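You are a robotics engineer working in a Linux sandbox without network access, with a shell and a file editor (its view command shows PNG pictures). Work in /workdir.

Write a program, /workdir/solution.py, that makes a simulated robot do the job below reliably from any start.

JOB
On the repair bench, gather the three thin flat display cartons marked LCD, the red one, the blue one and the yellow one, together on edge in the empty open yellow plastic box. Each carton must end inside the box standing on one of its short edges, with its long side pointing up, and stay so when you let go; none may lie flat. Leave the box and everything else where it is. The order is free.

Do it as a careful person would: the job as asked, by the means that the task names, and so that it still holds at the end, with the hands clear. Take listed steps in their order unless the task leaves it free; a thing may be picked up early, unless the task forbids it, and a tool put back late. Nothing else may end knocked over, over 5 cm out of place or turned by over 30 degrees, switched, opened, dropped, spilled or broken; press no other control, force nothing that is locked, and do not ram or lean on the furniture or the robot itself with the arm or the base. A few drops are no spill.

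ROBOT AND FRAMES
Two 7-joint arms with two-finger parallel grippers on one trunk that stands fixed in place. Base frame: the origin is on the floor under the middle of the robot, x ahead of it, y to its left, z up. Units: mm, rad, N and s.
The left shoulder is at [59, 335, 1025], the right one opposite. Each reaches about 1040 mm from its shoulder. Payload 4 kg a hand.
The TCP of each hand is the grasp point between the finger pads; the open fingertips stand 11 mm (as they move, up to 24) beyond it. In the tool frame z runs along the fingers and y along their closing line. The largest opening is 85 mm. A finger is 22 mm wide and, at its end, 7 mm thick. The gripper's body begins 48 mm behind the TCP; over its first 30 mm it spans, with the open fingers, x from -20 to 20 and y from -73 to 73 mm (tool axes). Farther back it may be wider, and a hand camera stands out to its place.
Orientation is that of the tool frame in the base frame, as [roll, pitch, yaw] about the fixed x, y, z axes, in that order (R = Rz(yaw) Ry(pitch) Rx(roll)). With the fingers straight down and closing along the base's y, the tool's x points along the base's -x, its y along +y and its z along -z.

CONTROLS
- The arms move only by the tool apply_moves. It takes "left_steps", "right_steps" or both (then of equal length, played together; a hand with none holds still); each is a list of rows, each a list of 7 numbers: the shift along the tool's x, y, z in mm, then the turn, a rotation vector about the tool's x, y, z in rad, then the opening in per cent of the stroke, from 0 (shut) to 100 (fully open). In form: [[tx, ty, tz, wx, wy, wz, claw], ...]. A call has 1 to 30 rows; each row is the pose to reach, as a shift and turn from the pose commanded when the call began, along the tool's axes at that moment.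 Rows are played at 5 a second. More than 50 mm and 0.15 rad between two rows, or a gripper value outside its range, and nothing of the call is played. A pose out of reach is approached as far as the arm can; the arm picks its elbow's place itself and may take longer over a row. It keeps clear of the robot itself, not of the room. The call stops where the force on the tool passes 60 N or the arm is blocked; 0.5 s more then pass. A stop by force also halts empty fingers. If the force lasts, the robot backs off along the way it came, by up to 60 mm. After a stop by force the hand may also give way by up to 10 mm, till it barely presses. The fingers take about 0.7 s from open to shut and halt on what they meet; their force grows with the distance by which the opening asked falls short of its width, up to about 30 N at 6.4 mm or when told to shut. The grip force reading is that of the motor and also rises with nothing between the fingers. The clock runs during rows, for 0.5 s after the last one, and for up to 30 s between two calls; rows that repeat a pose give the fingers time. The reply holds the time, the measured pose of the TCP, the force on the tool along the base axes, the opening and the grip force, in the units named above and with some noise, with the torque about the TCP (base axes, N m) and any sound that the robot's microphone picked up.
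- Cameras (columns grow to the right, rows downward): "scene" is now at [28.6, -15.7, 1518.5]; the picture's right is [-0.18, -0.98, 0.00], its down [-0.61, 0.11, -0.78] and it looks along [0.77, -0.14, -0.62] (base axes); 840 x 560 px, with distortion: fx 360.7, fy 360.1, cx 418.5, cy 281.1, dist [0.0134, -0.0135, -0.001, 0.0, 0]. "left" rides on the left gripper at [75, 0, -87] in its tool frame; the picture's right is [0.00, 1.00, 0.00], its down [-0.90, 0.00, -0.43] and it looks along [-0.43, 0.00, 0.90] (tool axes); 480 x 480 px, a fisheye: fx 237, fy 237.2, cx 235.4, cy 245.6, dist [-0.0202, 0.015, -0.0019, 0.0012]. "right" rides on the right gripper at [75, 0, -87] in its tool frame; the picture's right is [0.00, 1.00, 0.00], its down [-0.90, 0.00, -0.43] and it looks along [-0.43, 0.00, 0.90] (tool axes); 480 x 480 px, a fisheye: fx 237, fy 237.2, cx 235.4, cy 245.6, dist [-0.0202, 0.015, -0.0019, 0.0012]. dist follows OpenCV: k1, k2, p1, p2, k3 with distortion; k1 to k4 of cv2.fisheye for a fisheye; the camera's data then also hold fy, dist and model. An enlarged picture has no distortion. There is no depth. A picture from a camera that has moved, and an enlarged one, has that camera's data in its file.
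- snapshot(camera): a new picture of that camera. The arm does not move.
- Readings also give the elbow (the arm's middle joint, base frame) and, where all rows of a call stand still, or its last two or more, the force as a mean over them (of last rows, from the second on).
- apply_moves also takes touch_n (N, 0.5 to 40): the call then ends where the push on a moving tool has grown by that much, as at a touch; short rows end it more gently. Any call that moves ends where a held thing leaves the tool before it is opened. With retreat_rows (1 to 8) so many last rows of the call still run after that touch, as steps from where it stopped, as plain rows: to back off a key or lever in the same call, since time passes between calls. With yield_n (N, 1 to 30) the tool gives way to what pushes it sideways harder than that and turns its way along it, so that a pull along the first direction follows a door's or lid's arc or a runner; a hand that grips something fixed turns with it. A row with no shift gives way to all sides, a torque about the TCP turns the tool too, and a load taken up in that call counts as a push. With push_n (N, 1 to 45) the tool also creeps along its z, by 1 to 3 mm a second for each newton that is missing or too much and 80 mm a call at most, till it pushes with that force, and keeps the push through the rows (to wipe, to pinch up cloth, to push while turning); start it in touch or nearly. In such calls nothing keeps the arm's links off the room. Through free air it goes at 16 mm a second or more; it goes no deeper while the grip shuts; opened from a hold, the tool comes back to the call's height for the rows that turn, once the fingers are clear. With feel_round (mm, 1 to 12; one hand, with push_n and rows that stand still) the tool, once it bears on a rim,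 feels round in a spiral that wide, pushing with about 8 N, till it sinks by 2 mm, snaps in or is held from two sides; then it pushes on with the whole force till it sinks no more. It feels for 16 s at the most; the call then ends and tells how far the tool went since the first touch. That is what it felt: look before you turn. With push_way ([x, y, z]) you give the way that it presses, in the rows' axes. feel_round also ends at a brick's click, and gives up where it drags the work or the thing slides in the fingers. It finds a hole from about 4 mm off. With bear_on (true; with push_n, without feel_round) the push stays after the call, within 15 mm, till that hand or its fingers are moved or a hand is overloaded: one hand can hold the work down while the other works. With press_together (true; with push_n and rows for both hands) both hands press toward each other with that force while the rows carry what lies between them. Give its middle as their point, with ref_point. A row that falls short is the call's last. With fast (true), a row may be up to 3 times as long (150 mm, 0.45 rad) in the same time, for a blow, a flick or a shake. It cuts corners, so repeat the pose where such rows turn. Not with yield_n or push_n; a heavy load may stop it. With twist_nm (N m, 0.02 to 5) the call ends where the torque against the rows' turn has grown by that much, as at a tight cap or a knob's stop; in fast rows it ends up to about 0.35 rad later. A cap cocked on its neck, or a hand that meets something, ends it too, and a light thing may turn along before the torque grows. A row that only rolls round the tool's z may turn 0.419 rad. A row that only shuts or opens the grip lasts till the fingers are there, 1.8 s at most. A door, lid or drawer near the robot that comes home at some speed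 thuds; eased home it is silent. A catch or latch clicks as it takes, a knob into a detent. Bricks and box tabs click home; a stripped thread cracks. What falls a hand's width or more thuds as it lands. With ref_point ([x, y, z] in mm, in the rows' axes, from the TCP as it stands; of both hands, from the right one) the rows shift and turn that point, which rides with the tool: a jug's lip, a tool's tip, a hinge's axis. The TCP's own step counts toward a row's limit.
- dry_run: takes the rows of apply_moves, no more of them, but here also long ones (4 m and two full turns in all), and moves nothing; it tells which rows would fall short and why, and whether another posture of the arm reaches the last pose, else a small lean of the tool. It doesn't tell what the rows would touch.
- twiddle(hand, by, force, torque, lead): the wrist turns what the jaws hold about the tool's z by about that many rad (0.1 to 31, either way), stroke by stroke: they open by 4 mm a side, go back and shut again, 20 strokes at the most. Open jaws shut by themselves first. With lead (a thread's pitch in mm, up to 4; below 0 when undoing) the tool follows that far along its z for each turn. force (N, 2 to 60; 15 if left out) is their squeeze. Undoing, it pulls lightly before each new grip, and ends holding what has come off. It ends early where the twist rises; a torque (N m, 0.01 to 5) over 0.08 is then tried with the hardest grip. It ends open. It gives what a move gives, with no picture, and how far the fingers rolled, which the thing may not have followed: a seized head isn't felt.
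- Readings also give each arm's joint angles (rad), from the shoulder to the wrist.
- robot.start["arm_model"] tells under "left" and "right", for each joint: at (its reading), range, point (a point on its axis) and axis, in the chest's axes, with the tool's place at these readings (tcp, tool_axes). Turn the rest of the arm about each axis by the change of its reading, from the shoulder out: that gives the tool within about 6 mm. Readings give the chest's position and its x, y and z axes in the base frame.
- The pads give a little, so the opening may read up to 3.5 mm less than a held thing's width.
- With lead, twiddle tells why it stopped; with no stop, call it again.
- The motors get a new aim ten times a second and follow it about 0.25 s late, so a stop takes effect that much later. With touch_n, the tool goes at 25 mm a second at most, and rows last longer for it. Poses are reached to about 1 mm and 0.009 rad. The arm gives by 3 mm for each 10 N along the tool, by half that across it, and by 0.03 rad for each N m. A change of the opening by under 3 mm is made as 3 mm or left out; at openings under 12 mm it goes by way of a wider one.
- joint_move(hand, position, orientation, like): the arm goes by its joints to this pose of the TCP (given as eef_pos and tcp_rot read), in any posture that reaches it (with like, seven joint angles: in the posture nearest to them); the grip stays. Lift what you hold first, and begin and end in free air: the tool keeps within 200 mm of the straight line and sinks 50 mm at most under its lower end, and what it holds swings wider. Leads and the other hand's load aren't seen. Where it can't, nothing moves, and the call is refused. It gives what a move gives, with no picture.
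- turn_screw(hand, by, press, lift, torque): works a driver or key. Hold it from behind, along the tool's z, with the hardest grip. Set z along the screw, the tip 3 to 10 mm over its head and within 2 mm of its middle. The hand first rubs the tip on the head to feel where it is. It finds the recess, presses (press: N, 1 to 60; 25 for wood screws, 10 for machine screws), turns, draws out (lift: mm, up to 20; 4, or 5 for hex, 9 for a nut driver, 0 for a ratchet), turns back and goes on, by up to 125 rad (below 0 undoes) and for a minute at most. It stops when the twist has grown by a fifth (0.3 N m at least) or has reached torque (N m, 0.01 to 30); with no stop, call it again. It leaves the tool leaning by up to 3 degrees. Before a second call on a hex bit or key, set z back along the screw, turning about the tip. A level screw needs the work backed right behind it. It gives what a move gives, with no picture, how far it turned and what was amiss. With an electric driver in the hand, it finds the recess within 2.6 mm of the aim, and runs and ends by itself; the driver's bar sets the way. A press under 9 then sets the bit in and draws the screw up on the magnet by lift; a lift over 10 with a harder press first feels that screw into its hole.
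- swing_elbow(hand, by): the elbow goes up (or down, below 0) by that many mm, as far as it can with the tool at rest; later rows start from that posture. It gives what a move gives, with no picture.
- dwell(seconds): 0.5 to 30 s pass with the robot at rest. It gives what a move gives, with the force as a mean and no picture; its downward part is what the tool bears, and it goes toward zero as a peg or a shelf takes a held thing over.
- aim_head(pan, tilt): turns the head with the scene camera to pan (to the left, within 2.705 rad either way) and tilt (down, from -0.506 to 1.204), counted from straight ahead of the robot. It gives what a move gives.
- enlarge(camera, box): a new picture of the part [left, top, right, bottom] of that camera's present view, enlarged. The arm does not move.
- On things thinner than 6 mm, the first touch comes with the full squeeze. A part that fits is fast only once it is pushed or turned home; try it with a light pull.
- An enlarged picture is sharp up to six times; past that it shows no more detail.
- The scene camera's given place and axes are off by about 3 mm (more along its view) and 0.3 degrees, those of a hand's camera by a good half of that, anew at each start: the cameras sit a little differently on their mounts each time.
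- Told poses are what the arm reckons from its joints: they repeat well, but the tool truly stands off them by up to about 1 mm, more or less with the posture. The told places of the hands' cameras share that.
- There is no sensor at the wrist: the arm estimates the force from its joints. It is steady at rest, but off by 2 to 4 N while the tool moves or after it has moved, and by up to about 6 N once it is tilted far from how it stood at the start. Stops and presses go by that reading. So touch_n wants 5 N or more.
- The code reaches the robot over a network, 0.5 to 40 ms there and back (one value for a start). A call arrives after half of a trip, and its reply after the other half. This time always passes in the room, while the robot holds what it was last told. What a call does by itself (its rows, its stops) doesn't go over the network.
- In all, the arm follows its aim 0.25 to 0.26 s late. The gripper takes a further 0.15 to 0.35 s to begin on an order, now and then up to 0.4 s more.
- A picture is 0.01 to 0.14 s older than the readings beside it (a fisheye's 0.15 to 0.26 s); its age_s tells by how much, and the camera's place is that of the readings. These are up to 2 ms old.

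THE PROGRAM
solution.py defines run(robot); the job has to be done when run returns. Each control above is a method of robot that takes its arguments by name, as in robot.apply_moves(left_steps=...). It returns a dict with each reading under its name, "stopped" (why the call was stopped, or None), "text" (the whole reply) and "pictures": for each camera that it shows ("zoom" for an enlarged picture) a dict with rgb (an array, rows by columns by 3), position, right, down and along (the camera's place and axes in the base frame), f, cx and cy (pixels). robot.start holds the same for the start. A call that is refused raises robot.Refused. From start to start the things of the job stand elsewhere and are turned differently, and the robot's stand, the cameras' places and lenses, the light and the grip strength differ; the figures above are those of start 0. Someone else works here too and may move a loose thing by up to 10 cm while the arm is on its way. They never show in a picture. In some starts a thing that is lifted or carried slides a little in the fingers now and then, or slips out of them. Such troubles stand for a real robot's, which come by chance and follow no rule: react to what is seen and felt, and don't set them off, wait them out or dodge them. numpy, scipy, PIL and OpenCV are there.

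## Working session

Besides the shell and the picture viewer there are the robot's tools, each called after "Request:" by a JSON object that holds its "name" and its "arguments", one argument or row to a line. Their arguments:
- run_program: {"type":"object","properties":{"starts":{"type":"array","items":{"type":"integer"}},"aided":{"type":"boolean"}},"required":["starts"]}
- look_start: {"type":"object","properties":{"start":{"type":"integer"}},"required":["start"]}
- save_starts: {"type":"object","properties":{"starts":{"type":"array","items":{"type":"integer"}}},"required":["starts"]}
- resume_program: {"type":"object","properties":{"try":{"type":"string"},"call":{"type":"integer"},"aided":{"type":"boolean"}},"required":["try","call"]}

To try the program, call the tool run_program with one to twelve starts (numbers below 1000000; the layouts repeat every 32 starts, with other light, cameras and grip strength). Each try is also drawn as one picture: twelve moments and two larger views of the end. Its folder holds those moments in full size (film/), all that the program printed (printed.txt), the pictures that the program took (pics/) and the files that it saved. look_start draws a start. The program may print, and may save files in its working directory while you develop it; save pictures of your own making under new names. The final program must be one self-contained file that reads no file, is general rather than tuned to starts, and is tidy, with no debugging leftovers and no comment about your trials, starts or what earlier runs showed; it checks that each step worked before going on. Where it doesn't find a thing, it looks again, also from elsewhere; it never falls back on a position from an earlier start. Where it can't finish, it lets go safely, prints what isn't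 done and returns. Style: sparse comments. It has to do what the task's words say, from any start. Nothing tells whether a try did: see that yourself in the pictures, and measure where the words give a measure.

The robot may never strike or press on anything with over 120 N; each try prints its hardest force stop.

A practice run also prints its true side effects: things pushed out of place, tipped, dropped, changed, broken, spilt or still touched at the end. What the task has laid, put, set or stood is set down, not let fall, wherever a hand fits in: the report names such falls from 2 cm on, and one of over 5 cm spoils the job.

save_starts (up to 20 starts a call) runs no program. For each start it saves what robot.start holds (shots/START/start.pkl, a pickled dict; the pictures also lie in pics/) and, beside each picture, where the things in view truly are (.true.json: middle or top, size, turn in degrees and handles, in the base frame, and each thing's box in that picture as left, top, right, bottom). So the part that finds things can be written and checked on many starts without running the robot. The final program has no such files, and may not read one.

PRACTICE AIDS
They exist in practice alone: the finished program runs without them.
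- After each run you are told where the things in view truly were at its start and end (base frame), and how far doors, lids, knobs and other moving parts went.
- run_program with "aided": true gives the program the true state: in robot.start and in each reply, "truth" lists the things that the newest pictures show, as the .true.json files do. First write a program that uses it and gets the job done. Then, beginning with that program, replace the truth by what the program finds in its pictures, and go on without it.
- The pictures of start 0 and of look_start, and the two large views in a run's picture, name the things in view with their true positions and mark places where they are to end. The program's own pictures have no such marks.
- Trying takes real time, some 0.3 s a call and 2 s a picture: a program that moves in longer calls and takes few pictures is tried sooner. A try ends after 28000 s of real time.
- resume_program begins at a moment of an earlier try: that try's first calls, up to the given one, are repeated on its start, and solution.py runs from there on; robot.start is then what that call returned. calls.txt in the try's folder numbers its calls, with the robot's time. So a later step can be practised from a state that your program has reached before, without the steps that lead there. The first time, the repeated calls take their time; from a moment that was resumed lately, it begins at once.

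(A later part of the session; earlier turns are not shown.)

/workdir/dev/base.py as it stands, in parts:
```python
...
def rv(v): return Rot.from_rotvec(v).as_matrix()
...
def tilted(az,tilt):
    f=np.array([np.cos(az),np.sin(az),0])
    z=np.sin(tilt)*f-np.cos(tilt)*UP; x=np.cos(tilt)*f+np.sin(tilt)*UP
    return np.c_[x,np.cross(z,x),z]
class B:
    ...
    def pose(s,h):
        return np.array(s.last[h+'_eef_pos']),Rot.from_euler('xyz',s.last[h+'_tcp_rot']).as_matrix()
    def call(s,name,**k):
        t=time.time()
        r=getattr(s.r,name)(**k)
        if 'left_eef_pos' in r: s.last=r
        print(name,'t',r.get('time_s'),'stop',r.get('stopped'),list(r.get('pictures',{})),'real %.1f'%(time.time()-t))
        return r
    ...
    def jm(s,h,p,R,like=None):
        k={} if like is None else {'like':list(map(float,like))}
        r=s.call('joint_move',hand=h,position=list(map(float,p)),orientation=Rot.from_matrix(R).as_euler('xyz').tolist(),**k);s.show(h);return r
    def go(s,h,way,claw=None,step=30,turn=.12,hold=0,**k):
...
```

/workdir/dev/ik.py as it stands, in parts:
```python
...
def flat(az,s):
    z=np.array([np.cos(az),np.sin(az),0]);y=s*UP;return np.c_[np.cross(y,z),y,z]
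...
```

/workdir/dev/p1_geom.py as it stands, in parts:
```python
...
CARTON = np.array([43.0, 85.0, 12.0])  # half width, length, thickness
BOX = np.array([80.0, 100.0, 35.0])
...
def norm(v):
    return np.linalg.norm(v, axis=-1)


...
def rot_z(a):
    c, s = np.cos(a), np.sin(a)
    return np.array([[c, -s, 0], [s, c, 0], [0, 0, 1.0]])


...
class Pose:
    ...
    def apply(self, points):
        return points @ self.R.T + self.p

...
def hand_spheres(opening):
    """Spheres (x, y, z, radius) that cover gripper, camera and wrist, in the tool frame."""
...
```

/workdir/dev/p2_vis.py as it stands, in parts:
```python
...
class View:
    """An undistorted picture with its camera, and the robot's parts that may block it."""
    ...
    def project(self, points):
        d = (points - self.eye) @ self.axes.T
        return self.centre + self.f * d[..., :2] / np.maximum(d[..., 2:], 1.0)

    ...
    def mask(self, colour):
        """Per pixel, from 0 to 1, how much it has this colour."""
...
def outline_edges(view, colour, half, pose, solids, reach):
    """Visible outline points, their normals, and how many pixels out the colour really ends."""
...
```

```bash
cd /workdir/dev; cat > t_draw.py <<'E'
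import pickle,time,sys
exec(open('p1_geom.py').read()+open('p2_vis.py').read())
def tp(t):
    c=t.get('centre',None)
    if c is None:c=np.array(t['top'])+[0,0,31]
    return Pose(c,rot_z(np.radians(t['yaw'])))
NB=np.array([[0,0,0,1.]]);M=[]
for s,k,j in ((5,4,2),(10,4,2),(2,2,1),(9,1,0)):
    D=pickle.load(open(f'../runs/005_start{s}/data.pkl','rb'))
    T=[t for t in D[0][2] if t['name'] in('display carton','dead cell box')];T.sort(key=lambda t:-t.get('centre',t.get('top'))[1])
    v=View('scene',D[k][1],0,NB);K=1
    im=D[k][1]['rgb'].copy();print(v.rgb[100,100]/im[100,100])
    for t,col,half in list(zip(T,('yellow','red','yellow','blue'),(CARTON,CARTON,BOX,CARTON)))[j:j+1]:
        pts,n,off,f,sc=outline_edges(v,col,half,tp(t),(),14);uv=v.project(pts)
        for a,b,ok in zip(uv,uv+n*off[:,None],f):
            cv2.circle(im,tuple(((a+.5)*K).astype(int)),1,(0,255,0),-1)
            if ok:cv2.circle(im,tuple(((b+.5)*K).astype(int)),1,(255,0,255),-1)
    m=cv2.resize((np.dstack([v.mask(c) for c in ('red','yellow','blue')])*255).astype(np.uint8),None,fx=K,fy=K)
    M+=[np.vstack([im,m])]
cv2.imwrite('/tmp/a.png',cv2.resize(np.hstack(M)[...,::-1],None,fx=.8,fy=.8,interpolation=cv2.INTER_AREA))
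E
python3 t_draw.py
```

```text
[0.9832628 1.0171036 1.1442294]
[0.9973432 1.1400551 1.4338965]
[1.0052192 1.1211908 1.3174084]
[1.0026628 1.131716  1.3100537]
```

View /tmp/a.png

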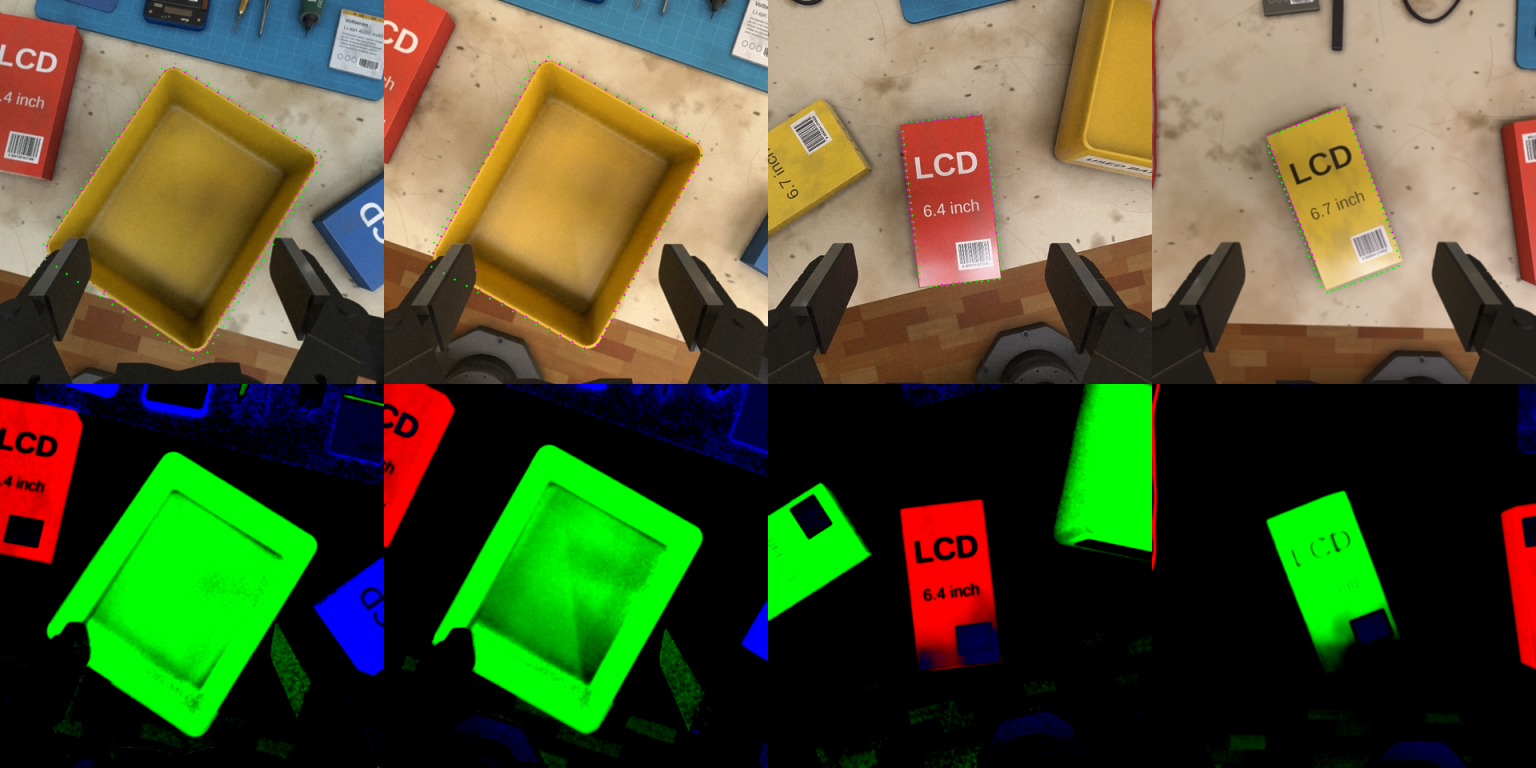

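```bash
cd /workdir; cat > solution.py <<'E'
import sys;sys.path.insert(0,'/workdir/dev')
from ik import *
def run(robot):
    b=B(robot);D=[]
    b.jm('left',[480,150,1050],tilted(-.3,.9),like=[.3,.1,0,1.8,0,.5,0])
    p,R=b.pose('left');p=np.array([520,60,1050.])
    for k,(RL,ops) in enumerate(((flat(0,1),(28,38,100)),(tilted(0,np.pi/2),(28,)))):
        b.go('left',[(p,RL)],step=48,turn=.14)
        if k==0:
            RR=tilted(np.pi/2,np.radians(90+25));cam=p+[-50,-260,0]
            b.jm('right',cam-RR@[75,0,-87],RR)
        for o in ops:
            b.go('left',[(p,RL)],claw=o,hold=6)
            r=b.call('enlarge',camera='right',box=[110,130,360,360]);D.append((b.pose('left'),b.last['left_opening'],r['pictures']['zoom']))
    r=robot.dry_run(left_steps=[[0,0,100,0,0,0,50],[0,0,900,0,0,0,50]]);print(r)
    r=robot.dry_run(left_steps=[[0,0,100,0,0,0,50]]);print(r)
    pickle.dump(D,open('data.pkl','wb'))
E
```

```text
(no output)
```

Request:
{"name": "run_program", "arguments": {
  "starts": [0]
}}

```text
start 0: the program crashed; ended at 11 s after 3 calls; force stops 0; side effects: none; picture: runs/006_start0/film.png
truly, at the start (base frame, mm): display carton middle [827.0, 148.0, 812.0], turned -111.0 degrees; dead cell box top [854.0, -45.0, 804.0], turned 71.0 degrees; display carton middle [904.0, -350.0, 812.0], turned 66.0 degrees; display carton middle [886.0, 446.0, 812.0], turned -19.0 degrees; used-battery box middle [854.0, -45.0, 835.0], turned 71.0 degrees
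truly, at the end (base frame, mm): display carton middle [827.0, 148.0, 812.0], turned -111.0 degrees; dead cell box top [854.0, -45.0, 804.0], turned 71.0 degrees; display carton middle [904.0, -350.0, 812.0], turned 66.0 degrees; display carton middle [886.0, 446.0, 812.0], turned -19.0 degrees; used-battery box middle [854.0, -45.0, 835.0], turned 71.0 degrees
joint_move t 7.0 stop None [] real 2.9
    [480.0, 149.6, 1050.0] [3.141, -0.897, -0.302] F [-0.6, -2.9, 1.4] op 85.1 0.1 q [-0.806, -0.101, -1.194, 2.299, -0.618, -0.014, 0.49] [20.1, 301.2, 1442.8]
apply_moves t 10.6 stop None [] real 2.1
    [519.5, 60.2, 1050.5] [1.566, 0.003, 1.576] F [-0.9, -4.0, 0.9] op 85.1 0.0 q [0.447, 0.901, -0.892, 2.295, -0.92, -2.051, -1.073] [358.0, 196.0, 1290.0]
Traceback (most recent call last):
  File "solution.py", line 11, in run
    b.jm('right',cam-RR@[75,0,-87],RR)
    ~~~~^^^^^^^^^^^^^^^^^^^^^^^^^^^^^^
  File "/workdir/dev/base.py", line 28, in jm
    r=s.call('joint_move',hand=h,position=list(map(float,p)),orientation=Rot.from_matrix(R).as_euler('xyz').tolist(),**k);s.show(h);return r
  File "/workdir/dev/base.py", line 18, in call
    r=getattr(s.r,name)(**k)
Refused: it found no way there; nothing moved
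```

```bash
cd /workdir; cat > solution.py <<'E'
import sys;sys.path.insert(0,'/workdir/dev')
from ik import *
def run(robot):
    b=B(robot);D=[]
    b.jm('right',[330,-560,1100],tilted(-.3,.6),like=[-.7,.1,0,1.55,0,1.5,0])
    p=np.array([520,40,1150.]);v=p-[28,0,1514];v/=np.linalg.norm(v)
    z=np.array([0,-1.,0]);z-=v*(z@v);z/=np.linalg.norm(z)
    R1=np.c_[v,np.cross(z,v),z];R2=R1@rv([0,0,np.pi/2])
    b.jm('left',p,R1)
    c=b.call('aim_head',pan=.08,tilt=.64)
    for k,(RL,ops) in enumerate(((R1,(28,38,100)),(R2,(28,)))):
        for o in ops:
            b.go('left',[(p,RL)],claw=o,hold=6)
            r=b.call('enlarge',camera='scene',box=[290,200,470,360]);D.append((b.pose('left'),b.last['left_opening'],r['pictures']['zoom']))
    pickle.dump(D,open('data.pkl','wb'))
    r=robot.dry_run(left_steps=[[0,0,100,0,0,0,50],[0,0,900,0,0,0,50]]);print(r)
    r=robot.dry_run(left_steps=[[0,0,20,0,0,0,50]]);print(r)
E
```

```text
(no output)
```

Request:
{"name": "run_program", "arguments": {
  "starts": [0],
  "aided": true
}}

```text
start 0: the program ran to its end; ended at 26 s after 13 calls; force stops 0; side effects: none; picture: runs/007_start0/film.png
truly, at the start (base frame, mm): display carton middle [827.0, 148.0, 812.0], turned -111.0 degrees; dead cell box top [854.0, -45.0, 804.0], turned 71.0 degrees; display carton middle [904.0, -350.0, 812.0], turned 66.0 degrees; display carton middle [886.0, 446.0, 812.0], turned -19.0 degrees; used-battery box middle [854.0, -45.0, 835.0], turned 71.0 degrees
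truly, at the end (base frame, mm): display carton middle [827.0, 148.0, 812.0], turned -111.0 degrees; dead cell box top [854.0, -45.0, 804.0], turned 71.0 degrees; display carton middle [904.0, -350.0, 812.0], turned 66.0 degrees; display carton middle [886.0, 446.0, 812.0], turned -19.0 degrees
op None [] real 0.8
    [520.5, 40.1, 1149.8] [1.621, 0.634, 0.082] F [0.2, 0.4, 1.3] op 23.3 0.0 q [-0.396, 0.623, -0.527, 1.782, -1.391, 1.267, 0.117] [281.0, 429.0, 1369.0]
enlarge t None stop None ['zoom'] real 1.3
apply_moves t 19.6 stop None [] real 0.9
    [519.5, 40.1, 1150.0] [1.621, 0.634, 0.082] F [-0.2, 0.1, 1.8] op 32.6 0.1 q [-0.396, 0.621, -0.529, 1.785, -1.393, 1.267, 0.119] [281.0, 429.0, 1369.0]
enlarge t None stop None ['zoom'] real 1.3
apply_moves t 21.5 stop None [] real 0.9
    [520.4, 39.9, 1150.3] [1.611, 0.642, 0.075] F [0.6, -1.0, 0.5] op 84.7 0.2 q [-0.396, 0.627, -0.529, 1.785, -1.396, 1.271, 0.117] [282.8, 430.1, 1368.1]
enlarge t None stop None ['zoom'] real 1.0
apply_moves t 26.1 stop None [] real 2.0
    [520.1, 39.8, 1150.0] [1.64, -0.937, 0.002] F [0.5, 0.2, 1.3] op 24.1 0.0 q [-0.45, 0.641, -0.614, 1.789, -1.367, 1.211, 1.684] [281.0, 444.0, 1364.0]
enlarge t None stop None ['zoom'] real 1.3
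{'stopped': None, 'text': 'left hand would fall short: row 2 (row 2: joint 4 at its end (1 is at the shoulder); short by 330.0 mm and 0.0 rad; no clear posture reaches the last pose from here)', 'left hand would fall short': 'row 2 (row 2: joint 4 at its end (1 is at the shoulder); short by 330.0 mm and 0.0 rad; no clear posture reaches the last pose from here)', 'truth': [{'name': 'display carton', 'centre': [827.0, 148.0, 812.0], 'size': [86.0, 170.0, 24.0], 'yaw': -111.0, 'tilt': 0, 'foot_top_z': [800.0, 824.0]}, {'name': 'dead cell box', 'top': [854.0, -45.0, 804.0], 'size': [154.0, 194.0], 'yaw': 71.0}, {'name': 'display carton', 'centre': [904.0, -350.0, 812.0], 'size': [86.0, 170.0, 24.0], 'yaw': 66.0, 'tilt': 0, 'foot_top_z': [800.0, 824.0]}, {'name': 'display carton', 'centre': [886.0, 446.0, 812.0], 'size': [86.0, 170.0, 24.0], 'yaw': -19.0, 'tilt': 0, 'foot_top_z': [800.0, 824.0]}], 'pictures': {}}
{'stopped': None, 'text': 'every row is in reach', 'every row is in reach': '', 'truth': [{'name': 'display carton', 'centre': [827.0, 148.0, 812.0], 'size': [86.0, 170.0, 24.0], 'yaw': -111.0, 'tilt': 0, 'foot_top_z': [800.0, 824.0]}, {'name': 'dead cell box', 'top': [854.0, -45.0, 804.0], 'size': [154.0, 194.0], 'yaw': 71.0}, {'name': 'display carton', 'centre': [904.0, -350.0, 812.0], 'size': [86.0, 170.0, 24.0], 'yaw': 66.0, 'tilt': 0, 'foot_top_z': [800.0, 824.0]}, {'name': 'display carton', 'centre': [886.0, 446.0, 812.0], 'size': [86.0, 170.0, 24.0], 'yaw': -19.0, 'tilt': 0, 'foot_top_z': [800.0, 824.0]}], 'pictures': {}}
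```

```bash
cd /workdir/dev; cat > t_grip.py <<'E'
import pickle
exec(open('p1_geom.py').read()+open('p2_vis.py').read())
D=pickle.load(open('../runs/007_start0/data.pkl','rb'));M=[]
for k,((p,R),op,pic) in enumerate(D):
    v=View('scene',pic,0,None);tool=Pose(p,R);K=3
    z,a=np.meshgrid(np.arange(-210,40,1/K),np.arange(-85,105,1/K) if k==3 else np.arange(-85,85,1/K))
    P=np.stack([a,0*a,z],-1) if k==3 else np.stack([0*a,a,z],-1)
    uv=v.project(tool.apply(P)).astype(np.float32)
    im=cv2.remap((255*(pic['rgb']/255.)**.55).astype(np.uint8),uv[...,0],uv[...,1],cv2.INTER_LINEAR)
    for x,y,zz,r in hand_spheres(op):
        cv2.circle(im,(int((zz+210)*K),int(((x if k==3 else y)+85)*K)),int(r*K),(0,255,0),1)
    for zz in range(-200,40,20):
        for aa in range(-80,81,20):cv2.circle(im,((zz+210)*K,(aa+85)*K),2,(255,0,0),-1)
    M.append(cv2.copyMakeBorder(im,0,570-im.shape[0],0,0,0))
cv2.imwrite('/tmp/a.png',np.vstack([np.hstack(M[:2]),np.hstack(M[2:])])[...,::-1])
E
python3 t_grip.py
```

```text
(no output)
```

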